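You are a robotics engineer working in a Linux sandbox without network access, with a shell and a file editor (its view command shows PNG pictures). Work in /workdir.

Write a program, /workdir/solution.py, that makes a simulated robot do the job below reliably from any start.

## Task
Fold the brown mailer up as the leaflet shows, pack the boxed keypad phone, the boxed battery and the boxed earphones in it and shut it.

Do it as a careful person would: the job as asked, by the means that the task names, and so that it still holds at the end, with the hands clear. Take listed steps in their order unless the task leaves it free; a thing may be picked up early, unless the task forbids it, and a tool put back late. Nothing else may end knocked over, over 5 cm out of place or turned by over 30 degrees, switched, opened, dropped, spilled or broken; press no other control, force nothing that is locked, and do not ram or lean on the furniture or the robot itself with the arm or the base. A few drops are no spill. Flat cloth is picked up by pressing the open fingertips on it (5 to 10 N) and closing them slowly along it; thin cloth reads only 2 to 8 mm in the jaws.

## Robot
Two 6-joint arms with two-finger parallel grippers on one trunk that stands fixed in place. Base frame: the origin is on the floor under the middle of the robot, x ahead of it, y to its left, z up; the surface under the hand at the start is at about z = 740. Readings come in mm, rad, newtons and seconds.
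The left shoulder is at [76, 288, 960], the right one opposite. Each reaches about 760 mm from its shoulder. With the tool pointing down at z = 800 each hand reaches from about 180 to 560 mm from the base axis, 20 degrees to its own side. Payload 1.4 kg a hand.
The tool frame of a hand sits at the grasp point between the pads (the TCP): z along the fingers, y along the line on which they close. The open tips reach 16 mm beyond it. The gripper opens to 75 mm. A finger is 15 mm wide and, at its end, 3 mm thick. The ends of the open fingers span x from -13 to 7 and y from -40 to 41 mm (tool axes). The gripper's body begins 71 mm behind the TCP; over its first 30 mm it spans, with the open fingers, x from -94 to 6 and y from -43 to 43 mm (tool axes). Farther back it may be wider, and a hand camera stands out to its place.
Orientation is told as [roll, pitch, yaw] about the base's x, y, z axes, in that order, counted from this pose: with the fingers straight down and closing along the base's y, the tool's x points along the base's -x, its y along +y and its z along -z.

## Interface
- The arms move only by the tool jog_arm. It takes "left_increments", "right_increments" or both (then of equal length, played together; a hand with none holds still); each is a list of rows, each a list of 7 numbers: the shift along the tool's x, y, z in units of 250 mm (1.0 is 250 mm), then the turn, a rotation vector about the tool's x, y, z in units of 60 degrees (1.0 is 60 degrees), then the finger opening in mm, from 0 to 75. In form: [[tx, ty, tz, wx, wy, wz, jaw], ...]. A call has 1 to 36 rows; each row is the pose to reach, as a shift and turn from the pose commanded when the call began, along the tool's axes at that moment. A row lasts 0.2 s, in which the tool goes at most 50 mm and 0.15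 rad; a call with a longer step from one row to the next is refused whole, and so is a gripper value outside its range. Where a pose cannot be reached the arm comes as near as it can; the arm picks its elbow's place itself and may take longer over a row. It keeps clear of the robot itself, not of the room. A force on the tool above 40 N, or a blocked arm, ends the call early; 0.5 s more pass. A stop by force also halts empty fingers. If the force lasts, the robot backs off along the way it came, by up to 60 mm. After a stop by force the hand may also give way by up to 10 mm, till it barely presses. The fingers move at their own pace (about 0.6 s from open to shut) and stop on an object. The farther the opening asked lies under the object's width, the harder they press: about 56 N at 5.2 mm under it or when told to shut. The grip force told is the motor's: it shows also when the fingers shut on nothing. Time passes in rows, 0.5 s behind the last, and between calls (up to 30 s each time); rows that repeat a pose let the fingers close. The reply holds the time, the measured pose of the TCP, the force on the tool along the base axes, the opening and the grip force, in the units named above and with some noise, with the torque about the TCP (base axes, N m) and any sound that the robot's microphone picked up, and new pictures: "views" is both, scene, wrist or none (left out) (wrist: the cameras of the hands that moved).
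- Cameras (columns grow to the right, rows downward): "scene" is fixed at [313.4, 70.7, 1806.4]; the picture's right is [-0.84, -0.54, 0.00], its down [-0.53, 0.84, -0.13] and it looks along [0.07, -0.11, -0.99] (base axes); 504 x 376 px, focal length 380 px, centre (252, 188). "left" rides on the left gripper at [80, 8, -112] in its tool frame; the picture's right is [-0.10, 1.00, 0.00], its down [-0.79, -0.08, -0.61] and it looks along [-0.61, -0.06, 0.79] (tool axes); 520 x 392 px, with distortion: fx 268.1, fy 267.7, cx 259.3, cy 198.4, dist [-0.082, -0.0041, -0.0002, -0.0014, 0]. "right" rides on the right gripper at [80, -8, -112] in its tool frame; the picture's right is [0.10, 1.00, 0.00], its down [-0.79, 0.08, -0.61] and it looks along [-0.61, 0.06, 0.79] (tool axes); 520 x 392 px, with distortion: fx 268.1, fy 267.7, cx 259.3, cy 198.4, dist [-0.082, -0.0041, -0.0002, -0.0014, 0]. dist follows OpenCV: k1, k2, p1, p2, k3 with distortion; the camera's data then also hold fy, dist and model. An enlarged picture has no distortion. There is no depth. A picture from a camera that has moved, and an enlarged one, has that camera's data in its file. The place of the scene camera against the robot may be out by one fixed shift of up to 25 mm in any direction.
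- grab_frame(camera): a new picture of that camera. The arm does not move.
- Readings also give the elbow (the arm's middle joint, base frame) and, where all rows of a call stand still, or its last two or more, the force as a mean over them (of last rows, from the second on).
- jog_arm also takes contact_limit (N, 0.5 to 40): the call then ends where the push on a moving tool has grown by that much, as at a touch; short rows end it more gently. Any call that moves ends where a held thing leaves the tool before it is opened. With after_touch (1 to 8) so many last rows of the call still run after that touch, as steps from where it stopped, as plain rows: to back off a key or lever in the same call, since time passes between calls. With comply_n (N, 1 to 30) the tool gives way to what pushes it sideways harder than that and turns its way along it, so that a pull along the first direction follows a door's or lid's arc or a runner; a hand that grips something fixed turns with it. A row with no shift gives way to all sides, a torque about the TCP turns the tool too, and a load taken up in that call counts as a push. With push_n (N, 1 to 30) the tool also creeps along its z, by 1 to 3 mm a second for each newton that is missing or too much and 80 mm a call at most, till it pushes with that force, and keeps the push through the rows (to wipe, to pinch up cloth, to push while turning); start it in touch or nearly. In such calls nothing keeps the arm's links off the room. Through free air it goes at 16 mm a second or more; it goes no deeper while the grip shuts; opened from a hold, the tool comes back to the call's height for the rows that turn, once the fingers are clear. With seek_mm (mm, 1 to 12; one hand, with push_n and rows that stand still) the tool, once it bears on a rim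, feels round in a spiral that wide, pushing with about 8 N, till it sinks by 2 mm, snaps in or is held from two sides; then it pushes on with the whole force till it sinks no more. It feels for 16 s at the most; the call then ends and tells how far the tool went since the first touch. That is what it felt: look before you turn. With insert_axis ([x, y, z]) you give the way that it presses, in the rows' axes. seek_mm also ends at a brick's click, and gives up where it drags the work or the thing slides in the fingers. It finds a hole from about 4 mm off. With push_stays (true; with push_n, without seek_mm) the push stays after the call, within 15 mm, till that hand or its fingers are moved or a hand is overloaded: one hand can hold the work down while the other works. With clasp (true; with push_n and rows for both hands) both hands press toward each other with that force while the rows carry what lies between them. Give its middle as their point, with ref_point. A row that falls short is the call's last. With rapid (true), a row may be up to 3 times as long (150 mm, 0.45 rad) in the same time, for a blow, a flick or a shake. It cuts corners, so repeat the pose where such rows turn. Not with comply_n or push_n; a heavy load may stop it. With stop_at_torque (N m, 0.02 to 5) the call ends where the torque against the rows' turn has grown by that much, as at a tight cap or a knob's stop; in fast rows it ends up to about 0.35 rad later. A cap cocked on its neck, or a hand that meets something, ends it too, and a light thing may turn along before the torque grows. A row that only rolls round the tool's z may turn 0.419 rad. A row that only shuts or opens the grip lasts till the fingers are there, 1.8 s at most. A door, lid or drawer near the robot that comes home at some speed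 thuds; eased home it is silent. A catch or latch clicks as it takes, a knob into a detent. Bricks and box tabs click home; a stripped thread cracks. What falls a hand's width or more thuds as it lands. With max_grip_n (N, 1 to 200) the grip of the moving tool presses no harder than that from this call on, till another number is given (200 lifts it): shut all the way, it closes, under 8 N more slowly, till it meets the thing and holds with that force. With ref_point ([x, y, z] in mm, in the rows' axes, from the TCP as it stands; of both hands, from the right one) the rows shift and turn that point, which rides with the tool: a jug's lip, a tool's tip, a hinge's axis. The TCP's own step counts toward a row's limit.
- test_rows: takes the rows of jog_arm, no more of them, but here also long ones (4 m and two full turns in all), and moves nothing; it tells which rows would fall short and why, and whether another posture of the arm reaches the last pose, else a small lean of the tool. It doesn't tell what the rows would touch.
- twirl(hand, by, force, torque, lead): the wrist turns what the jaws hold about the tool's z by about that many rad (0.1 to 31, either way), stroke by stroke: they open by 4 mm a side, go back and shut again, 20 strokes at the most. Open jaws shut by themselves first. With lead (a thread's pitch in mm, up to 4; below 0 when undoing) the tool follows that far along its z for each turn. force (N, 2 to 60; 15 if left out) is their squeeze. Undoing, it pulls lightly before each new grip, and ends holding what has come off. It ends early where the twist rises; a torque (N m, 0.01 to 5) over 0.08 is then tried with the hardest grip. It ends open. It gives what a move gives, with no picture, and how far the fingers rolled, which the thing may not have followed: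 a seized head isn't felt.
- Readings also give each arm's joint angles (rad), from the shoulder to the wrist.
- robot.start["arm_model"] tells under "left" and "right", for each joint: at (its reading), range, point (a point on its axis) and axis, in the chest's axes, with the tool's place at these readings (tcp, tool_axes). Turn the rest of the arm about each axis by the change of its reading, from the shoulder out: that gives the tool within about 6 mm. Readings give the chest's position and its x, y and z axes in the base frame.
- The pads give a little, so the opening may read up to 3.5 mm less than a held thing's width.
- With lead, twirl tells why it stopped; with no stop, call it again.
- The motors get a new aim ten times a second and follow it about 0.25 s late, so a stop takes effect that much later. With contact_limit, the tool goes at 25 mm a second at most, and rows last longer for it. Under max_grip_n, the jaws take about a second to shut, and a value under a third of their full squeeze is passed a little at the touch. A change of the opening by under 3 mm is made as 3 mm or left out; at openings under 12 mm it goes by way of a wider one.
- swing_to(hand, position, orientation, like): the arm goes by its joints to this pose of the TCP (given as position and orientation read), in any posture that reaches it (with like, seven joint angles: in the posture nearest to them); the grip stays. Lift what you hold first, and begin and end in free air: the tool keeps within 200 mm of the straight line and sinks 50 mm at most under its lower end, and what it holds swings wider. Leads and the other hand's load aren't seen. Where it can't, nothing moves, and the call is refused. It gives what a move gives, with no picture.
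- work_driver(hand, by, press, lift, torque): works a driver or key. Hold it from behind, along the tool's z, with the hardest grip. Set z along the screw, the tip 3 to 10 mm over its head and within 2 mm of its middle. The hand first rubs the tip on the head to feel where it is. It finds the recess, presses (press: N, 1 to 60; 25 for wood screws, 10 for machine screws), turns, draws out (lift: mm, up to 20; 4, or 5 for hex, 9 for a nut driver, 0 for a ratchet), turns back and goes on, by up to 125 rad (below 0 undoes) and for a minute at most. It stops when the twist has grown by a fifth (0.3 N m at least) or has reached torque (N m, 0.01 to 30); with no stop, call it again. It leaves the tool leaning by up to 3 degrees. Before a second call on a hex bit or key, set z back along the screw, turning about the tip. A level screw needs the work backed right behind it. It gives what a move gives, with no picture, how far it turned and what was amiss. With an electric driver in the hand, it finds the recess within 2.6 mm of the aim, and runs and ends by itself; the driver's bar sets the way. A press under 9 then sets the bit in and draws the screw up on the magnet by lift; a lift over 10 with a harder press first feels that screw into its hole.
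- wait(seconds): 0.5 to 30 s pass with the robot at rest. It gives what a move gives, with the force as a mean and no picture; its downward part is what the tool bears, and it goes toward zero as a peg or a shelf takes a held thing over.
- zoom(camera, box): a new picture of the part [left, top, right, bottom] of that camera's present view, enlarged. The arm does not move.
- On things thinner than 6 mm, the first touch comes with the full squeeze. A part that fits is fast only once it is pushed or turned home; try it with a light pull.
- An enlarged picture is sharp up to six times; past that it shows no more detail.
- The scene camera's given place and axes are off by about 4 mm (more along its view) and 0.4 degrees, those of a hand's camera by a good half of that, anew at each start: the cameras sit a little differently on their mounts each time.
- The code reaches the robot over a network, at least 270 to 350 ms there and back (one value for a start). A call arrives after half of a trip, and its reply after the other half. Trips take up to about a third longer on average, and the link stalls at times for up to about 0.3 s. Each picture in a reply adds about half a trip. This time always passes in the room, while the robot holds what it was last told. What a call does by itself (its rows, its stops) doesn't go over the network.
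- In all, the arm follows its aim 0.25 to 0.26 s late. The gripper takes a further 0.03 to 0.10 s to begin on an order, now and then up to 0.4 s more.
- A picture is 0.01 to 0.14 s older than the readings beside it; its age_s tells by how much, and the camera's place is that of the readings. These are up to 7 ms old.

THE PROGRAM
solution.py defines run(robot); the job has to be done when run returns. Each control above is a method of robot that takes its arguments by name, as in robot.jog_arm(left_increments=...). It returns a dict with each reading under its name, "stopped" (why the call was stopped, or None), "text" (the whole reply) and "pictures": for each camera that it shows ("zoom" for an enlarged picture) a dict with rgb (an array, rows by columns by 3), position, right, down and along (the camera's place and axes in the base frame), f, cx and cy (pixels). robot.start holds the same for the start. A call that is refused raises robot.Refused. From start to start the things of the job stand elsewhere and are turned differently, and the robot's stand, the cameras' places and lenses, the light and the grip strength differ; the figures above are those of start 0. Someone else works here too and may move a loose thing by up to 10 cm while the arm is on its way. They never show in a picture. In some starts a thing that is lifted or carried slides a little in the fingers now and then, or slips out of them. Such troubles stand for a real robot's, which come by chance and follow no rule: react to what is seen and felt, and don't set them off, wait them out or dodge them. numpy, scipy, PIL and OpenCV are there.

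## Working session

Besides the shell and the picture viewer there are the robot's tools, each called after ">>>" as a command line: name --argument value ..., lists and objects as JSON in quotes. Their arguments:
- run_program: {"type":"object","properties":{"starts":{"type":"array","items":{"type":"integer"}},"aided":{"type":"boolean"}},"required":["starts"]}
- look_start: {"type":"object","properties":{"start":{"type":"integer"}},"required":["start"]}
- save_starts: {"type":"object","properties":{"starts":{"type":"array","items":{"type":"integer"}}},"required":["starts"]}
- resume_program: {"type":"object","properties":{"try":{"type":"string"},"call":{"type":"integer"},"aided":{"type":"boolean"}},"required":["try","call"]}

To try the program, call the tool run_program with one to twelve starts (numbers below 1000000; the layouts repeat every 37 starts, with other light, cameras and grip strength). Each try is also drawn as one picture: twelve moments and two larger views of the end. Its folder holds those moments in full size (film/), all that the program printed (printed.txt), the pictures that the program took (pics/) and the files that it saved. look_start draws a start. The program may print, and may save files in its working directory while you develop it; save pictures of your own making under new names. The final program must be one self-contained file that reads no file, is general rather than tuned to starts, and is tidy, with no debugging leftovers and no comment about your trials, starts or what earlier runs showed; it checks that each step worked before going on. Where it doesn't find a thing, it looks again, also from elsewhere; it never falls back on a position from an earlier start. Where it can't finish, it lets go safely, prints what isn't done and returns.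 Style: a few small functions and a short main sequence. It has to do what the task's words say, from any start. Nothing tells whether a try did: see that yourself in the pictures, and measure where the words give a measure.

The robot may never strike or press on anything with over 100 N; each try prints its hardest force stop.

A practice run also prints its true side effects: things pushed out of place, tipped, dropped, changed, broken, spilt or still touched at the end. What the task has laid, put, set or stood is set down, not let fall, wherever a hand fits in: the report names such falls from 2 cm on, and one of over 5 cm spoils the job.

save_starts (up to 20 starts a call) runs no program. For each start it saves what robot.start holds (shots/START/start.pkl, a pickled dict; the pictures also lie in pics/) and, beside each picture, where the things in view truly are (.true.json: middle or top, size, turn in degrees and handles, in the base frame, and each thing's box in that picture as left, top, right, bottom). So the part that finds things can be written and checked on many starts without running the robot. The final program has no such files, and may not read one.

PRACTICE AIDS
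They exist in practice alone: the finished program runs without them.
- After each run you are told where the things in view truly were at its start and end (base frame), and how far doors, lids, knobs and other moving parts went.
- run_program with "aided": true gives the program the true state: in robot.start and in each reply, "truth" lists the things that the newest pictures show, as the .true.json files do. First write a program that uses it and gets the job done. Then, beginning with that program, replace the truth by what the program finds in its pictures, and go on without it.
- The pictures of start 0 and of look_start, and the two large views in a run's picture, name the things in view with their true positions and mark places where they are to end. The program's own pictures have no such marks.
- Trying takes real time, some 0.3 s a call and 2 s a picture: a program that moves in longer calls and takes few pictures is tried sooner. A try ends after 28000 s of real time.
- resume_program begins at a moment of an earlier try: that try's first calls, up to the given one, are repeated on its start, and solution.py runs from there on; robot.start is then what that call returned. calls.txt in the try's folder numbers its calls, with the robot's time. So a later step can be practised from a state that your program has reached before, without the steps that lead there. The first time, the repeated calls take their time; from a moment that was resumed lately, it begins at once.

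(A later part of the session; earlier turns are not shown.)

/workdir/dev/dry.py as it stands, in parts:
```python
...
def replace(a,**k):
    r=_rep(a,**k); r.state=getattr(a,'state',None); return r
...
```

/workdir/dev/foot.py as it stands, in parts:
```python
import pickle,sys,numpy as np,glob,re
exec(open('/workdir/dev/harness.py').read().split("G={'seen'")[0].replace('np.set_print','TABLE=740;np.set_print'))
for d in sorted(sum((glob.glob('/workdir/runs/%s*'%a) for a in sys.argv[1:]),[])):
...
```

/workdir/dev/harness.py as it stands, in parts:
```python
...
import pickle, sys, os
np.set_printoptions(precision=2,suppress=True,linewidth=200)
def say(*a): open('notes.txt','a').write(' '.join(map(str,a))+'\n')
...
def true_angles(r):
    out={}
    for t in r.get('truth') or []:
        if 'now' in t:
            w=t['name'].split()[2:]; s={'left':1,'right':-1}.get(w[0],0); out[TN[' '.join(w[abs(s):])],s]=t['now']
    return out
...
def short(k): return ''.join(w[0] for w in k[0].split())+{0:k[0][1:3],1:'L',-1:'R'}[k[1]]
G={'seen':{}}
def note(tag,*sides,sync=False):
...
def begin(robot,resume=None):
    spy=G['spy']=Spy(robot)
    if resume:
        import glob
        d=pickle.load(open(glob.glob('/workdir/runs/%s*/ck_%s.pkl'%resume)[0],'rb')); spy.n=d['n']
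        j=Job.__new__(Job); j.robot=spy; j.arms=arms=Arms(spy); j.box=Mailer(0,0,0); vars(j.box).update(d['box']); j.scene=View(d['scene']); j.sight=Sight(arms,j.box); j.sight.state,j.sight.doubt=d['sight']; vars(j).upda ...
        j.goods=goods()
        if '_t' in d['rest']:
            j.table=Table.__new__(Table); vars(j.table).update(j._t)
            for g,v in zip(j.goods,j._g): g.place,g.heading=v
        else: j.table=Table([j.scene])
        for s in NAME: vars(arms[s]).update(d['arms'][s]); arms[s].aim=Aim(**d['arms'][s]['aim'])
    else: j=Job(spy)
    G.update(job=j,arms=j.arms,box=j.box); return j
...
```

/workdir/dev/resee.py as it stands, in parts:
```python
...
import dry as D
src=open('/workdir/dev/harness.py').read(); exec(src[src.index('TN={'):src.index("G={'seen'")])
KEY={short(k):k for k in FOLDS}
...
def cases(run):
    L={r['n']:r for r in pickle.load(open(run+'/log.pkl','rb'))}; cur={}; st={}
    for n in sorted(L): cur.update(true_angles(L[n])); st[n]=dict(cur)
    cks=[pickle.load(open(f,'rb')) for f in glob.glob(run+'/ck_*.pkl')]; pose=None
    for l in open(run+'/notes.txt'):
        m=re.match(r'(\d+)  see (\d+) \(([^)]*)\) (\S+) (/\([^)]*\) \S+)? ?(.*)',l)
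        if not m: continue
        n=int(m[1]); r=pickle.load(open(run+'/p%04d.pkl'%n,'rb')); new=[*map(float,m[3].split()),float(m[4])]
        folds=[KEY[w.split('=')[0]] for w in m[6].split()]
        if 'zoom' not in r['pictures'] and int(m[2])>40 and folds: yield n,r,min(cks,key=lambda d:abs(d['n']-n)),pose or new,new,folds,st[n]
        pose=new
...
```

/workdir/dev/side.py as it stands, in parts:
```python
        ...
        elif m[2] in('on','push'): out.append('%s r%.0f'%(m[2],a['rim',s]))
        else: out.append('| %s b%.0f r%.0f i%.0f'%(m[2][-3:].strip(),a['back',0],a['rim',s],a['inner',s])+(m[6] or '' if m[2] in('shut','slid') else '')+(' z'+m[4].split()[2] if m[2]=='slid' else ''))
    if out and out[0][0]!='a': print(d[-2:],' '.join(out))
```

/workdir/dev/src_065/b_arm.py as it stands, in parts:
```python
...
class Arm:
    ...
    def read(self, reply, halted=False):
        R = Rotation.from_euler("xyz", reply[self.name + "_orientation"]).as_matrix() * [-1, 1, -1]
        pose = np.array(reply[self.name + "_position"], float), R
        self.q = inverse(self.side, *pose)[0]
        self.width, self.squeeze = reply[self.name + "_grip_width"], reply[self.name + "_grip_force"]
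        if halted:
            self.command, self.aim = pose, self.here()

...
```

```bash
cd /workdir; for s in 40 41 43 44 47 48 51 55 58 59 70 93; do echo "$s: $(grep -E '^   real' runs/066_start$s/notes.txt | awk '{printf "%s ",$2}')"; done; cat > dev/lock.py <<'E'
import pickle,sys,numpy as np,glob,re
exec(open('/workdir/dev/harness.py').read().split("G={'seen'")[0].replace('np.set_print','TABLE=740;np.set_print'))
for d in sorted(glob.glob('/workdir/runs/%s*'%sys.argv[1])):
    L={r['n']:r for r in pickle.load(open(d+'/log.pkl','rb'))}; cur={}; st={}
    for n in sorted(L): cur.update(true_angles(L[n])); st[n]=dict(cur)
    out=[]
    for l in open(d+'/notes.txt'):
        m=re.match(r'(\d+) (under|again|astride|90 160|14|7|13|wedge\d+|ease\S+|hard|shut|slid|caged|up|on) ([lr])\(([^)]*)\) F\(([^)]*)\)( w[\d.]+ g\d+)?',l)
        if 'heard' in l and out: out.append('C'*l.count('click'))
        if l.startswith('## 8'): break
        if not m: continue
        n=int(m[1]); s=1 if m[3]=='l' else -1; a=st[n]
        if m[2] in('under','again','astride'):
            if out: print(d[-2:],' '.join(out))
            out=['%s-%s'%(m[2],m[3])]; continue
        if not out: continue
        o,r,i=np.radians([a['outer',s],a['rim',s],a['inner',s]])
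        y=98.2+63.1*np.cos(o)+6.8*np.cos(o+r)+62.9*np.cos(o+r+i); z=1.5+63.1*np.sin(o)+6.8*np.sin(o+r)+62.9*np.sin(o+r+i)
        if m[2]=='90 160': out.append('b%.0f r%.0f'%(a['back',0],a['rim',s]))
        elif m[2]=='up': out.append('|up o%.0f'%a['outer',s])
        elif m[2] in('eased','caged') and len(sys.argv)<3: pass
        else: out.append('|%s %.1f,%.1f%s'%(m[2].replace('wedge','W').replace('ease','E'),y,z,'' if not m[6] else m[6].split()[1]))
    if out: print(d[-2:],' '.join(out))
E
python dev/lock.py 066
```

```text
40: 80 388 743 1115 1579 1913 2415 2877 2938 2996 3054 3322 3469 3631 3798 
41: 75 651 1101 1475 1807 2125 
43: 81 264 621 987 1310 1643 2145 3528 3616 3670 3729 3915 4086 4240 4394 
44: 71 265 
47: 74 178 537 911 1250 1575 2048 2464 2530 2638 2701 2878 3030 3189 3353 
48: 79 359 720 1075 1386 1695 2164 2931 2990 
51: 74 294 655 1012 1353 1690 2133 2596 2717 2774 2830 3008 3172 3335 3515 
55: 82 233 599 993 1312 1642 2066 2521 2649 2710 2776 2939 3086 3253 3425 
58: 81 335 715 1085 1423 1764 2287 2794 2863 2925 2981 3170 3345 3521 3671 
59: 76 329 705 1074 1413 1726 2215 2616 2683 2745 2807 3050 3199 3347 3510 
70: 82 295 667 1067 1401 1738 2256 2734 2804 2866 2925 3095 3249 3432 3602 
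93: 84 257 
40 under-l b86 r99 |14 87.9,4.2g0 |7 91.9,4.0g38 |13 90.4,4.1g0 |W16 90.4,4.1g4 |W24 91.9,3.7g5 |W32 91.9,3.3g9 |W40 91.9,3.0g14 CC |E12 91.9,2.8g3 |E4 91.8,2.8g1 |E-8 91.8,2.8g0 |up o90 |on 91.9,1.7
40 under-r b88 r99 |14 80.9,4.4g18 |7 91.9,4.2g19 |13 88.8,4.2g0 |W16 89.4,4.2g5 |W24 91.9,3.9g4 |W32 91.8,3.0g9 CC |W40 91.8,2.9g17 |E12 91.8,2.9g4 |E4 91.8,2.9g1 |E-8 91.3,2.9g0 |up o90 |on 91.8,1.4
41 under-l b82 r76 |14 86.3,4.4g0 |7 91.9,4.1g36 |13 89.0,4.3g0 |W16 91.8,4.1g2 |W24 91.9,4.1g5 |W32 91.8,4.0g8 |W40 91.8,4.0g17 |E12 91.9,3.9g2 |E4 91.9,3.9g1 |E-8 91.7,3.9g1 |7 91.9,4.1g39 |13 91.1,4.2g0 |hard 91.9,4.2g58 |shut 91.8,4.2g10 |slid 91.9,3.9g10 |7 91.9,4.2g37 |13 90.8,4.2g0 |W16 91.9,4.2g6 |W24 91.8,4.1g10 |W32 91.8,4.0g17 |W40 91.9,3.9g19 |E12 91.8,4.0g2 |E4 91.8,4.0g1 |E-8 90.7,4.0g0 |up o52
41 again-l b85 r63 |14 87.5,4.5g1 |7 92.0,4.2g35 |13 89.6,4.3g1 |W16 91.9,4.1g2 |W24 91.8,4.1g4 |W32 91.8,4.0g9 |W40 91.9,3.9g18 |E12 91.8,4.3g2 |E4 91.9,4.2g0 |E-8 91.8,4.1g0 |7 91.9,4.3g36 |13 91.7,4.3g1 |hard 91.9,4.4g58 |shut 91.8,4.4g10 |slid 91.9,3.9g10 |7 91.9,4.2g35 |13 90.8,4.2g1 |W16 91.9,4.2g6 |W24 91.7,4.4g10 |W32 91.8,4.6g48 |E12 91.8,4.4g2 |E4 91.8,4.2g1 |E-8 91.8,4.2g0 |up o52
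41 again-l b85 r62 |14 89.1,4.4g0 |7 91.8,4.3g35 |13 90.5,4.4g0 |W16 91.8,4.3g3 |W24 91.8,4.3g8 |W32 91.8,4.2g15 |W40 91.9,4.1g16 |E12 91.8,4.1g4 |E4 91.8,3.8g1 |E-8 91.4,3.9g1 |7 91.9,4.2g36 |13 89.9,4.3g1 |hard 91.9,4.3g58 |shut 91.9,4.3g10 |slid 91.9,4.2g10 |7 91.9,4.2g23 |13 90.0,4.3g1 |W16 91.9,4.2g4 |W24 91.8,4.6g8 |W32 91.9,4.3g14 |W40 91.9,4.2g18 |E12 91.8,4.1g4 |E4 91.8,4.1g1 |E-8 90.1,4.2g0 |up o52
41 again-l b85 r60 |14 87.1,4.7g0 |7 91.8,4.4g36 |13 89.8,4.4g0 |W16 91.8,4.3g3 |W24 91.8,4.3g7 |W32 91.9,4.2g16 |W40 91.8,4.1g18 |E12 91.9,4.2g3 |E4 91.9,4.2g1 |E-8 91.6,4.1g1 |7 91.8,4.3g35 |13 89.6,4.5g0 |hard 91.9,4.3g58 |shut 91.8,4.4g10 |slid 91.9,4.1g10 |7 91.9,4.2g38 |13 89.3,4.3g0 |W16 91.9,4.3g4 |W24 91.9,4.2g7 |W32 91.9,4.2g10 |W40 91.9,4.1g18 |E12 91.8,4.1g3 |E4 91.9,4.1g1 |E-8 90.2,4.2g1 |up o52
41 again-l b85 r61 |14 87.0,4.8g1 |7 91.8,4.4g38 |13 89.7,4.5g0 |W16 91.8,4.4g2 |W24 91.8,4.3g5 |W32 91.8,4.2g9 |W40 91.9,4.1g17 |E12 91.8,4.0g4 |E4 91.8,4.0g2 |E-8 91.1,4.0g1 |7 91.9,4.4g33 |13 90.3,4.5g0 |hard 91.9,4.4g58 |shut 91.8,4.4g9 |slid 91.9,4.2g10 |7 91.9,4.3g38 |13 90.5,4.4g1 |W16 91.8,4.3g4 |W24 91.8,4.2g8 |W32 91.8,4.2g10 |W40 91.8,4.1g18 |E12 91.9,4.3g2 |E4 91.8,4.3g1 |E-8 91.0,4.2g1 |up o52
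41 again-l b85 r62 |14 88.2,4.7g0 |7 91.9,4.5g30 |13 89.5,4.6g0 |W16 91.9,4.5g4 |W24 91.9,4.4g5 |W32 91.8,4.3g17 |W40 91.9,4.2g18 |E12 91.8,4.4g1 |E4 91.8,4.4g1 |E-8 91.2,4.1g1 |7 91.9,4.4g38 |13 89.8,4.5g1 |hard 91.9,4.5g58 |shut 91.9,4.5g10 |slid 91.9,4.2g9 |7 91.9,4.2g38 |13 90.3,4.3g0 |W16 91.8,4.3g5 |W24 91.9,4.2g8 |W32 91.8,4.1g16 |W40 91.8,4.0g19 |E12 91.8,4.0g5 |E4 91.9,4.0g1 |E-8 90.7,3.9g0 |up o52
41 again-l b85 r61 |14 87.6,4.5g1 |7 91.9,4.2g35 |13 89.7,4.4g0 |W16 91.9,4.3g4 |W24 91.8,4.2g6 |W32 91.8,4.2g16 |W40 91.9,4.0g18 |E12 91.9,4.1g2
43 under-l b86 r98 |14 85.4,4.3g9 |7 91.9,4.1g22 |13 88.9,4.2g0 |W16 89.3,4.1g5 |W24 90.6,4.1g6 |W32 91.8,3.2g8 |W40 91.8,2.9g12 CC |E12 91.9,2.9g2 |E4 91.8,2.7g1 |E-8 91.8,2.7g0 |up o90 |on 91.8,1.8
43 under-r
43 again-r b90 r98 |14 82.7,4.4g9 |7 92.0,3.9g41 |13 90.4,4.1g0 |W16 90.4,4.1g6 |W24 91.8,3.7g7 |W32 91.8,3.4g10 |W40 91.9,3.2g15 CC |E12 91.8,2.8g2 |E4 91.9,2.8g1 |E-8 91.7,2.8g0 |up o90 |on 91.8,1.7
47 under-l b85 r93 |14 87.9,4.2g0 |7 91.9,3.6g24 |13 90.7,3.5g0 |W16 91.9,3.1g3 CC |W24 91.8,2.9g6 |E12 91.8,2.8g3 |E4 91.6,2.7g0 |E-8 91.5,2.7g0 |up o90 |on 91.8,1.8
47 under-r b89 r99 CC |14 90.6,2.9g0 |up o90 |on 90.7,1.6
48 under-l b84 r91 |14 88.8,4.2g0 |7 91.8,4.1g39 |13 89.4,4.2g1 |hard 91.9,3.7g58 |shut 91.8,3.7g10 CC |slid 91.8,2.9g11 |up o90 |on 91.8,2.3
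48 under-r b88 r98 |14 86.6,4.3g0 |7 91.9,3.8g38 |13 90.7,3.2g0 CC |W16 91.8,2.9g3 |E12 91.9,2.8g2 |E4 91.8,2.7g1 |E-8 91.2,2.7g0 |up o90 |on 91.8,1.6
51 under-l b85 r94 |14 87.8,4.3g0 |7 91.9,4.0g25 |13 90.4,4.1g0 |hard 91.9,4.0g51 |shut 91.9,4.0g11 CC |slid 91.8,2.8g10 |up o90 |on 91.8,1.7
51 under-r b89 r99 |14 79.9,4.4g20 |7 91.9,3.1g21 CC |13 90.8,2.9g0 |W16 91.9,2.5g4 |E12 91.8,2.5g3 |E4 91.3,2.3g0 |E-8 91.0,2.3g0 |up o90 |on 90.6,1.6
55 under-l b86 r98 CC |14 90.6,2.9g0 |up o90 |on 90.6,1.5
55 under-r b88 r99 |14 80.5,4.4g21 |7 91.8,3.7g22 CC |13 90.7,2.8g0 |W16 91.9,2.6g2 |E12 91.9,2.4g2 |E4 91.9,2.4g1 |E-8 91.8,2.4g1 |up o90 |on 91.9,1.1
58 under-l b85 r94 |14 88.2,4.2g0 |7 91.9,4.0g36 |13 90.5,4.1g0 |W16 90.5,4.1g5 |W24 91.9,3.9g5 |W32 91.8,3.4g15 |W40 91.8,3.3g17 CC |E12 91.8,2.8g2 |E4 91.8,2.8g1 |E-8 91.7,2.8g1 |up o90 |on 91.8,2.1
58 under-r b88 r99 |14 80.1,4.4g27 |7 91.8,4.1g27 |13 90.4,4.1g0 |W16 90.4,4.1g5 |W24 91.9,3.6g55 CC |E12 91.8,2.8g3 |E4 91.8,2.9g2 |E-8 91.5,2.9g2 |up o90 |on 91.9,1.8
59 under-l b85 r92 |14 90.7,3.4g0 |7 91.8,3.3g18 |13 90.6,3.3g1 |W16 91.9,3.1g3 |W24 91.8,3.0g5 CC |W32 91.8,2.9g10 |E12 91.9,2.8g2 |E4 91.8,2.8g1 |E-8 91.8,2.7g0 |up o90 |on 91.7,1.7
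59 under-r b88 r98 CC |14 90.7,2.9g0 |up o90 |on 91.9,1.3
70 under-l b86 r98 |14 80.9,4.4g18 |7 91.9,4.2g16 |13 88.5,4.2g0 |W16 89.2,4.2g5 |W24 90.3,4.1g5 |W32 91.9,3.6g8 |W40 91.8,3.3g16 CC |E12 91.8,2.9g3 |E4 91.8,2.9g2 |E-8 91.8,2.9g1 |up o90 |on 91.8,1.9
70 under-r b89 r99 |14 79.6,4.4g20 |7 91.9,3.3g24 |13 90.6,3.0g0 CC |W16 91.8,2.6g3 |E12 92.0,2.5g3 |E4 91.8,2.3g1 |E-8 91.4,2.3g1 |up o90 |on 91.9,1.2
```

```bash
cd /workdir; ls; wc -l src/*.py; cat mk
```

```text
__pycache__
dev
dry
mk
pics
runs
shots
solution.py
src
start0
   84 src/a_kin.py
  159 src/b_arm.py
   68 src/c_box.py
  339 src/d_see.py
  179 src/e_job.py
  252 src/f_fold.py
  143 src/g_sides.py
  199 src/h_goods.py
   87 src/i_lid.py
   66 src/j_main.py
 1576 total
#!/bin/bash
# ./mk x1 : build solution.py from an experiment
cd /workdir; cat src/*.py dev/harness.py dev/$1.py dev/runner.py > solution.py; python -m py_compile solution.py
```

```bash
cd /workdir; cat src/a_kin.py src/b_arm.py
```

```text
"""Fold a flat mailer into a box, pack three boxed goods in it and shut it."""
import re
from dataclasses import dataclass, replace

import cv2
import numpy as np
from scipy.ndimage import map_coordinates
from scipy.spatial.transform import Rotation

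TABLE = 740.0
LEFT, RIGHT = 1, -1
NAME = {LEFT: "left", RIGHT: "right"}
UP = np.array([0.0, 0.0, 1.0])


class Failed(Exception):
    """A step did not work and cannot be put right."""


def unit(v):
    return np.asarray(v, float) / np.linalg.norm(v)


def rot(vector):
    return Rotation.from_rotvec(vector).as_matrix()


def rotvec(matrix):
    return Rotation.from_matrix(matrix).as_rotvec()


def yaw(degrees):
    return rot(UP * np.radians(degrees))


def sincos(degrees):
    return np.sin(np.radians(degrees)), np.cos(np.radians(degrees))


def axes(aim, lens):
    """Tool axes: fingers along `aim`, the hand's camera on the side of `lens`."""
    z = unit(aim)
    y = unit(np.cross(z, lens))
    return np.c_[np.cross(y, z), y, z]


# ---------------------------------------------------------------- arm kinematics

LOW = np.array([-2.583, -1.536, 0.035, -1.536, 0.035, -2.059])
HIGH = np.array([3.019, 2.059, 3.054, 1.536, 3.107, 2.059])
STIFFNESS = np.array([80, 80, 80, 10, 10, 10]) * 1e3        # N mm per rad


def forward(side, q):
    """Tool place, tool axes, and a point on and the direction of each joint's axis."""
    points = np.array([[60, 300, 919], [80, 300, 960], [80, 300, 1224], [20, 300, 1469],
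                       [20, 300, 1543], [20, 300, 1543], [64, 133.7, 1543]]) * [1, side, 1]
    hinges = np.array([[0, 0, -side], [0, 1, 0], [0, 1, 0], [0, 1, 0], [-side, 0, 0], [0, 1, 0.0]])
    R, p = np.eye(3), np.zeros(3)
    for i, turn in enumerate(rot(hinges * q[:, None])):
        place = R @ points[i] + p
        hinges[i] = R @ hinges[i]
        R = R @ turn
        p, points[i] = place - R @ points[i], place
    return R @ points[6] + p, R @ [[1, 0, 0], [0, 0, -side], [0, side, 0]], points[:6], hinges


def inverse(side, p, R):
    """Joint angles for a tool pose, and how far (rad) they stay from the arm's limits."""
    wrist = p - R @ [44, 0, 166.3] - [60, 300 * side, 960]
    bearing = np.arctan2(wrist[1], wrist[0])
    x, _, z = (rot(-bearing * UP) @ R).T
    pitch = (np.arctan2(z[0], z[2]) + 0.5) % (2 * np.pi) - 0.5
    q5 = np.arccos(np.clip(-side * z[1], -1, 1))
    x = rot([side * q5, 0, 0]) @ rot([0, -pitch, 0]) @ x
    out = np.hypot(*wrist[:2]) - 20 - 74 * np.sin(pitch)
    rise = wrist[2] - 74 * np.cos(pitch)
    stretch = (out ** 2 + rise ** 2 - 264 ** 2 - 252.24 ** 2) / (2 * 264 * 252.24)
    bend = np.arccos(np.clip(stretch, -1, 1))
    q2 = np.arctan2(out, rise) - np.arctan2(252.24 * np.sin(bend), 264 + 252.24 * np.cos(bend))
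    q3 = bend + np.arctan2(60, 245)
    q = np.array([-side * bearing, q2, q3, pitch - q2 - q3, q5, np.arctan2(-x[2], x[0])])
    return q, min(*(q - LOW), *(HIGH - q), 2 * (0.97 - stretch))


# ---------------------------------------------------------------- moving the arms

TIP = (1.0, 0.0, 16.0)                                       # between the fingertips, tool axes
CORNERS = np.array([(80, 0, -121), (-80, 32, -72), (-80, -32, -72), (-44, 0, -166)])     # camera, body and wrist of a hand


@dataclass
class Aim:
    """The tool's point `tip` is at `point` and presses there with `force` and `torque`."""
    point: np.ndarray
    R: np.ndarray
    jaw: float
    tip: tuple = TIP
    force: np.ndarray = (0.0, 0.0, 0.0)
    torque: np.ndarray = (0.0, 0.0, 0.0)

    def place(self, tip):
        return self.point + self.R @ np.subtract(tip, self.tip)

    def toward(self, other, share):
        start = self.place(other.tip)
        return replace(other, point=start + share * (other.point - start),
                       R=rot(share * rotvec(other.R @ self.R.T)) @ self.R,
                       force=self.force + share * np.subtract(other.force, self.force),
                       torque=self.torque + share * np.subtract(other.torque, self.torque))


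def from_trunk(points):
    """How far points of the room stay from the robot's stand."""
    return np.hypot(np.maximum(points[:, 0] - 163, 0), np.maximum(points[:, 2] - 875, 0))


def within_reach(side, aim):
    """The aim, its fingers tipped away from the shoulder as far as the arm needs to reach it."""
    axis = unit(np.cross(aim.R[:, 2], aim.point - [60, 300 * side, 960]))
    for tilt in np.radians(range(0, 25, 2)):
        tipped = replace(aim, R=rot(tilt * axis) @ aim.R)
        if inverse(side, tipped.place((0, 0, 0)), tipped.R)[1] > 0.07:
            return tipped
    return aim


class Arm:
    """One arm. `error` holds its joints' offsets (6), a shift (3) and its camera's seat (6)."""

    def __init__(self, side, reply):
        self.side, self.name, self.error = side, NAME[side], np.zeros(15)
        self.aim, self.extra = None, np.zeros(3)
        self.read(reply, True)

    def read(self, reply, halted=False):
        R = Rotation.from_euler("xyz", reply[self.name + "_orientation"]).as_matrix() * [-1, 1, -1]
        pose = np.array(reply[self.name + "_position"], float), R
        self.q = inverse(self.side, *pose)[0]
        self.width, self.squeeze = reply[self.name + "_grip_width"], reply[self.name + "_grip_force"]
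        if halted:
            self.command, self.aim = pose, self.here()

    def pose(self):
        p, R, _, _ = forward(self.side, self.q + self.error[:6])
        return p + self.error[6:9], R

    def here(self):
        p, R = self.pose()
        return Aim(p + R @ TIP, R, self.aim.jaw if self.aim else 75)

    def tip(self):
        p, R = self.pose()
        return p + R @ self.aim.tip

    def force(self):
        """What the tip presses with, from how far the soft joints lag their command."""
        p, R, points, hinges = forward(self.side, self.q + self.error[:6])
        weight = 1 / np.array([350, 600, 600, 80, 60, 60])
        levers = np.cross(hinges, p + R @ self.aim.tip - points)
        torque = STIFFNESS * (inverse(self.side, *self.command)[0] - self.q)
        return np.linalg.lstsq(levers * weight[:, None], torque * weight, rcond=None)[0]

    def force_for(self, shift):
        """The force that would shift the tip by this much."""
        p, R, points, hinges = forward(self.side, self.q + self.error[:6])
        levers = np.cross(hinges, p + R @ self.aim.tip - points)
        return np.linalg.solve(levers.T / STIFFNESS @ levers, shift)

    def joints_for(self, aim):
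        """The joint command under which the soft arm settles at the aim, tipped as far as it must be to clear the stand."""
        aim = within_reach(self.side, replace(aim, point=aim.point - self.error[6:9]))
        for _ in range(16):
            q, _ = inverse(self.side, aim.place((0, 0, 0)), aim.R)
            p, R, points, hinges = forward(self.side, q)
            load = np.cross(hinges, p + R @ aim.tip - points) @ aim.force + hinges @ aim.torque
            q = np.clip(q - self.error[:6] + load / STIFFNESS, LOW + 0.01, HIGH - 0.01)
            p, R, _, _ = forward(self.side, q)
            if from_trunk(p + CORNERS @ R.T).min() > 34:
                break
            aim = replace(aim, R=rot(np.radians([0, 1, 0])) @ aim.R)
        return q


def gap(a, b, shift, turn):
    """How many steps of the given sizes lie between two poses."""
    return int(np.ceil(max(np.linalg.norm(a[0] - b[0]) / shift, np.linalg.norm(rotvec(a[1] @ b[1].T)) / turn, 1)))


class Arms:
    def __init__(self, robot):
        self.robot, self.reply, self.clicks = robot, robot.start, 0
        self.arm = {side: Arm(side, robot.start) for side in NAME}

    def __getitem__(self, side):
        return self.arm[side]

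    def rows(self, ways, step):
        """Tool pose, jaw width and number of the aim ahead, row by row; the hands reach their n-th aims together."""
        rows = {side: [(*self[side].command, 0, 0)] for side in ways}
        for n in range(max(map(len, ways.values()))):
            legs = {side: (self[side].aim, way[min(n, len(way) - 1)]) for side, way in ways.items()}
            parts = max(max(gap((a.place(b.tip), a.R), (b.point, b.R), step, 0.125),
                            int(np.ceil(np.linalg.norm(np.subtract(a.force, b.force)) / 2.5))) for a, b in legs.values())
            for share in np.arange(1, parts + 1) / parts:
                ends = {side: forward(side, self[side].joints_for(a.toward(b, share)))[:2] for side, (a, b) in legs.items()}
                count = max(gap(rows[side][-1], ends[side], 48, 0.145) for side in ways)
                for side, (p, R) in ends.items():
                    p0, R0, _, _ = rows[side][-1]
                    rows[side] += [(p0 + (p - p0) * k, rot(rotvec(R @ R0.T) * k) @ R0, legs[side][1].jaw, n)
                                   for k in np.arange(1, count + 1) / count]
            for side in ways:
                self[side].aim = legs[side][1]
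        return {side: path[1:] for side, path in rows.items()}

    def move(self, ways, step=40, views="none", carrying=False, **options):
        """Move the hands through lists of aims, `step` mm a row. False if the move was stopped.
        Card that yields between the fingers is no reason to stop, unless something is being carried."""
        rows = self.rows(ways, step)
        lead = next(iter(rows.values()))
        for first in range(0, len(lead), 36):
            increments = {}
            for side, path in rows.items():
                p0, R0 = self[side].command
                increments[NAME[side] + "_increments"] = [np.r_[R0.T @ (p - p0) / 250, rotvec(R0.T @ R) / np.radians(60), jaw].tolist()
                                                          for p, R, jaw, _ in path[first:first + 36]]
            self.reply = self.robot.jog_arm(views=views if first + 36 >= len(lead) else "none", **increments, **options)
            for side, path in rows.items():
                self[side].command = path[:first + 36][-1][:2]
            stopped, short = self.reply["stopped"], "out of reach" in self.reply["text"]
            self.clicks += str(self.reply.get("heard")).count("click")
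            aims = {side: [self[side].aim] for side in NAME}
            for side in NAME:
                self[side].read(self.reply, stopped or short and side in ways)
            yielded = re.search(r"row (\d+).*left the tool", stopped or "")
            if yielded and not carrying:
                n = lead[min(first + int(yielded[1]), len(lead)) - 1][3]
                holding = {side: way for side, way in aims.items() if side not in ways}
                return ((not holding or self.move(holding, step)) and
                        self.move({side: way[min(n, len(way) - 1):] for side, way in ways.items()}, step, views, **options))
            if stopped or short:
                return False
        return True
```

```bash
cd /workdir; cat src/c_box.py src/e_job.py
```

```text
# ---------------------------------------------------------------- the mailer
# Its frame: origin under the middle of the floor, x toward the lid, y to the left.
# A panel is (name, side); its points are given as they lie in the flat blank, for the left side.

CARD = 3.0
CREASES = {                                 # name: (parent, a point of the crease, way to the free edge)
    "front": ("floor", (-59, 0), (-1, 0)), "back": ("floor", (59, 0), (1, 0)),
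    "lid": ("back", (122.1, 0), (1, 0)), "tuck": ("lid", (236.6, 0), (1, 0)),
    "front ear": ("front", (0, 95), (0, 1)), "back ear": ("back", (0, 95), (0, 1)),
    "outer": ("floor", (0, 98.2), (0, 1)), "rim": ("outer", (0, 161.3), (0, 1)),
    "inner": ("rim", (0, 168.1), (0, 1)), "wing": ("lid", (0, 87), (0, 1))}
MIDDLE = {                                  # left halves of the outlines
    "floor": [(-59, 98.2), (59, 98.2)],
    "front": [(-111, 0.1), (-114, 8), (-122, 11), (-122, 95), (-59, 95)],
    "back": [(59, 95), (122.1, 95)],
    "lid": [(122.1, 87.8), (236.6, 87.8)],
    "tuck": [(236.6, 82.3), (272, 82.3), (283, 79), (290, 73), (293, 64)]}
SIDED = {
    "front ear": [(-62, 95), (-119.5, 95), (-119, 122.7), (-104, 149.5), (-62, 149.5)],
    "back ear": [(62, 95), (62, 149.5), (104, 149.5), (119, 122.7), (119.5, 95)],
    "outer": [(-60.5, 98.2), (-60.5, 161.3), (60.5, 161.3), (60.5, 98.2)],
    "rim": [(-56.4, 161.3), (-56.4, 168.1), (56.4, 168.1), (56.4, 161.3)],
    "inner": [(-56.2, 168.1), (-53.5, 229), (-43, 229), (-41, 231), (-21, 231), (-19, 229),
              (19, 229), (21, 231), (41, 231), (43, 229), (53.5, 229), (56.2, 168.1)],
    "wing": [(123, 87), (125, 95), (131, 106), (145, 122.3), (158.5, 132.3), (172.6, 140.7), (211, 140.7), (229.7, 87)]}
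OUTLINES = {(name, 0): np.array(half + [(x, -y) for x, y in half[::-1]]) for name, half in MIDDLE.items()}
OUTLINES.update({(name, side): np.array(points)[::side] * [1, side] for name, points in SIDED.items() for side in NAME})


class Mailer:
    """Where the mailer stands and how far (degrees) each crease is folded."""

    def __init__(self, x, y, heading):
        self.place, self.heading = np.array([x, y, TABLE]), heading
        self.angle = {panel: 0.0 for panel in OUTLINES if panel[0] != "floor"}

    def folded(self, angles):
        """The mailer as it would be with some creases at other angles."""
        other = Mailer(*self.place[:2], self.heading)
        other.angle = {**self.angle, **angles}
        return other

    def frame(self, name, side=0):
        """Turn and shift that take a panel from the flat blank to its place in the mailer's frame."""
        if name == "floor":
            return np.eye(3), np.zeros(3)
        parent, (x, y), (dx, dy) = CREASES[name]
        side *= name in SIDED
        R, p = self.frame(parent, side)
        pivot = np.array([x, y * side, CARD / 2])
        turn = rot(np.radians(self.angle[name, side]) * np.array([dy * side, -dx, 0.0]))
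        return R @ turn, p + R @ (pivot - turn @ pivot)

    def aim(self, side, point, lean=(0, 0), twist=0, jaw=0, force=(0, 0, 0), tip=TIP, on="floor", roll=0):
        """An aim for a hand, told as for the left one. Point and force ride on the panel `on`;
        the hand is twisted about the upright, its fingers lean toward x and y, and it rolls about y (degrees)."""
        mirror, world = np.array([1, side, 1]), yaw(self.heading)
        R, p = self.frame(on, side)
        tool = rot(np.radians([0, roll, 0])) @ rot(np.radians([lean[1] * side, -lean[0], 0])) @ yaw(twist * side) * [-1, 1, -1]
        return Aim(self.place + world @ (R @ (point * mirror) + p), world @ tool, jaw,
                   tuple(tip * mirror), world @ R @ (force * mirror))

    def local(self, side, point, on="floor"):
        """A point of the room in the terms of `aim`."""
        R, p = self.frame(on, side)
        return R.T @ (yaw(-self.heading) @ (point - self.place) - p) * [1, side, 1]


# ---------------------------------------------------------------- the work place

class Job:
    """The robot's arms and sight, and the mailer."""

    def __init__(self, robot):
        self.robot, self.arms = robot, Arms(robot)
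        self.scene = View(robot.start["pictures"]["scene"])
        self.box = Mailer(*find_blank(self.scene))
        self.sight = Sight(self.arms, self.box)
        self.table, self.goods = Table([self.scene]), goods()

    def move(self, ways, step=40, steady=False, **options):
        for side in ways:
            self.arms[side].extra = self.arms[side].extra * steady
        if not self.arms.move(ways, step, **options):
            raise Failed("an arm met something unforeseen")

    def follow(self, ways, firm, step=9, most=12, slack=4):
        """Move in short steps; the `firm` hands make up for their lag, with up to `most` N, and stop where they cannot.
        True if they have arrived."""
        arms = self.arms
        last = {side: replace(arms[side].aim, force=arms[side].aim.force - arms[side].extra) for side in ways}
        for n in range(max(map(len, ways.values()))):
            goal = {side: way[min(n, len(way) - 1)] for side, way in ways.items()}
            parts = max(gap((last[side].place(aim.tip), last[side].R), (aim.point, aim.R), step, 0.25) for side, aim in goal.items())
            for share in np.arange(1, parts + 1) / parts:
                aims = {side: last[side].toward(aim, share) for side, aim in goal.items()}
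                for _ in range(4):
                    self.move({side: [replace(aim, force=aim.force + arms[side].extra)] for side, aim in aims.items()}, step / 2, steady=True)
                    lag = {side: aims[side].point - arms[side].tip() for side in firm}
                    for side in firm:
                        force = arms[side].aim.force + 0.8 * arms[side].force_for(lag[side])
                        arms[side].extra = force * min(1, most / np.linalg.norm(force)) - aims[side].force
                    if max(map(np.linalg.norm, lag.values())) < slack:
                        break
                behind = max(map(np.linalg.norm, lag.values()))
                if behind > 32:
                    raise Failed("a finger is caught")
                if behind > 4 * slack:
                    return False
            last = goal
        return behind < 1.5 * slack

    def views(self, ways):
        """Move the hands and take their cameras' pictures once they are at rest."""
        self.move({side: way + way[-1:] * 2 for side, way in ways.items()}, views="wrist")
        return [View(self.arms.reply["pictures"][NAME[side]], self.arms[side]) for side in ways]

    def measure(self, ways, folds):
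        """Find the mailer, and the angles of these creases within their ranges, from the ends of the ways."""
        if self.sight.search(self.views(ways), folds) < 40:
            raise Failed("the mailer is not where it was")

    def overview(self, middle, radius):
        """An enlarged view by the scene camera of the room around a point."""
        self.sight.adopt(self.sight.gather(), self.scene)
        rows, columns = self.scene.project(middle + radius * np.r_[np.eye(3)[:2], -np.eye(3)[:2]])
        height, width = self.scene.brown.shape
        half = np.hypot(rows[0] - rows[2], columns[0] - columns[2]) / 2 * np.array([width / height, 1])
        centre = np.array([columns.mean(), rows.mean()])
        box = np.clip([centre - half, centre + half], 0, [width, height]).ravel()
        view = View(self.robot.zoom(camera="scene", box=[int(edge) for edge in box])["pictures"]["zoom"])
        self.sight.adopt(self.sight.gather(), view)
        return view


def parked(side, height=160):
    return Aim(np.array([270, 330.0 * side, TABLE + height]), yaw(0) * [-1, 1, -1], 0)


LOOKOUTS = [((-60, 170, 120), (0, -15), 0), ((70, 140, 80), (10, -55), 10), ((30, 110, 80), (0, -68), 0),
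            ((-50, 130, 150), (20, -10), 20), ((20, 130, 90), (40, -10), -90), ((40, 120, 90), (30, 0), 0)]


def calibrate(job):
    """Learn the arms' errors by viewing the flat blank in many postures.
    The first view can mislead the filter, so each is tried as the first."""
    def learn(first):
        box.place[0], box.place[1], box.heading = found
        job.sight = Sight(job.arms, box)
        job.sight.fit(overall)
        return np.array([[job.sight.fit(view) for view in pair] for pair in views[first:] + views[:first]])
    box, around = job.box, Mailer(400, 0, 0)
    job.move({side: [parked(side, 200)] for side in NAME})
    overall = job.overview(box.place, 340)
    found = find_blank(overall)
    views = [job.views({side: [around.aim(side, *lookout)] for side in NAME}) for lookout in LOOKOUTS]
    views.append(job.views({side: [parked(side, 200)] for side in NAME}))
    seen = learn(max(range(len(views)), key=lambda first: learn(first).sum())); note('seen %s' % seen.T.tolist())
    if np.median(seen, 0).min() > 70 and job.sight.fit(job.overview(box.place, 340), 4) > 0.6 * job.sight.fit(overall, 4):
        return True
    job.sight = Sight(job.arms, box)
    job.sight.adopt(job.sight.gather())
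    raise Failed("the mailer is not where it was")


PIVOT = np.array([50.0, 0, 0])                               # middle of the least circle around the blank
SPOTS = np.array([(x, y, 0) for x in range(-105, 290, 20) for y in range(-210, 211, 20)
                  if (PATTERN[y + 286:y + 315, x + 286:x + 315] >= 0).mean() > 0.93])


def between(start, goal, share):
    """The blank on its way from one place to another."""
    heading = start.heading + share * ((goal.heading - start.heading + 180) % 360 - 180)
    a, b = (box.place + yaw(box.heading) @ PIVOT for box in (start, goal))
    return Mailer(*(a + share * (b - a) - yaw(heading) @ PIVOT)[:2], heading)


def pins(job, stages):
    """Two spots far apart on the blank that the left and the right hand can follow through the stages."""
    paths = np.array([box.place + SPOTS @ yaw(box.heading).T for box in stages])
    ease = {}
    for side in NAME:
        reach = np.linalg.norm(paths[..., :2] - [60, 300 * side], axis=2)
        ease[side] = np.min([reach - 240, 500 - reach, paths[..., 0] - 255, job.table.inside(paths) - 15], axis=(0, 1))
    apart = np.linalg.norm(SPOTS[:, None] - SPOTS, axis=2)
    aside = (paths[:, :, None, 1] - paths[:, None, :, 1]).min(0) - 180
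    ease = np.minimum(np.minimum(ease[LEFT][:, None], ease[RIGHT]), aside)
    score = np.where(ease > 0, np.minimum(apart, 330) + np.minimum(ease, 30), 0)
    left, right = np.unravel_index(score.argmax(), score.shape)
    return {LEFT: SPOTS[left], RIGHT: SPOTS[right]} if score.max() > 190 else None


def drag(job, stages, spots, press=7.0):
    """Two fingertips press on spots of the flat card and take it through the stages."""
    box, ways = job.box, {}
    for side, spot in spots.items():
        path = np.array([stage.place + yaw(stage.heading) @ spot for stage in stages]) + 4 * UP
        pulls = [(press * 0.42 + 0.2) * unit(step) for step in np.gradient(path, axis=0) + 1e-6]
        tool = Mailer(0, 0, 0).aim(side, (0, 0, 0), (10, -15), -60).R
        down = [(path[0] + 50 * UP, 0 * UP), (path[0] + 10 * UP, 0 * UP), (path[0], -UP), (path[0], -press * UP)]
        along = [(point, pull - press * UP) for point, pull in zip(path, pulls)]
        up = [(path[-1], -press * UP), (path[-1], -press * UP), (path[-1] + 5 * UP, 0 * UP), (path[-1] + 50 * UP, 0 * UP)]
        ways[side] = [Aim(point, tool, 0, TIP, force) for point, force in down + along + up]
    job.move({side: way[:2] for side, way in ways.items()})
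    job.move({side: way[2:] for side, way in ways.items()}, 14)
    box.place, box.heading = stages[-1].place, stages[-1].heading


def stroke(job, goal):
    """Drag the blank as far toward the goal as the hands can follow it in one go."""
    for share in (1, 0.7, 0.5, 0.35, 0.25, 0.15):
        stages = [between(job.box, goal, part) for part in np.linspace(0, share, 9)]
        spots = pins(job, stages) if abs(stages[-1].heading - job.box.heading) < 70 else None
        if spots:
            return drag(job, stages, spots)
    raise Failed("the mailer lies out of reach")


def find_again(job):
    """Find the mailer anew, with the hands out of the way."""
    box = job.box
    job.move({side: [parked(side)] for side in NAME})
    view = job.overview(box.place, 380)
    if max(box.angle.values()) < 8:
        box.place[0], box.place[1], box.heading = find_blank(view)
        job.sight.unsettle(POSE, [5, 5, 2])
        seen = job.sight.fit(view)
    else:
        seen = job.sight.search([view], {}, (40, 40, 20, 12, 6, 3))
    note('found %d %s %.1f' % (seen, fmt(box.place[:2], 1), box.heading))
    if seen < 60:
        raise Failed("the mailer is not to be found")


def astray(box, goal):
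    return np.linalg.norm(goal.place - box.place) > 15 or abs((goal.heading - box.heading + 180) % 360 - 180) > 5


def place_blank(job, goal):
    for _ in range(12):
        if not astray(job.box, goal):
            return
        stroke(job, goal)
        find_again(job)
    raise Failed("the mailer does not slide to the work place")
```

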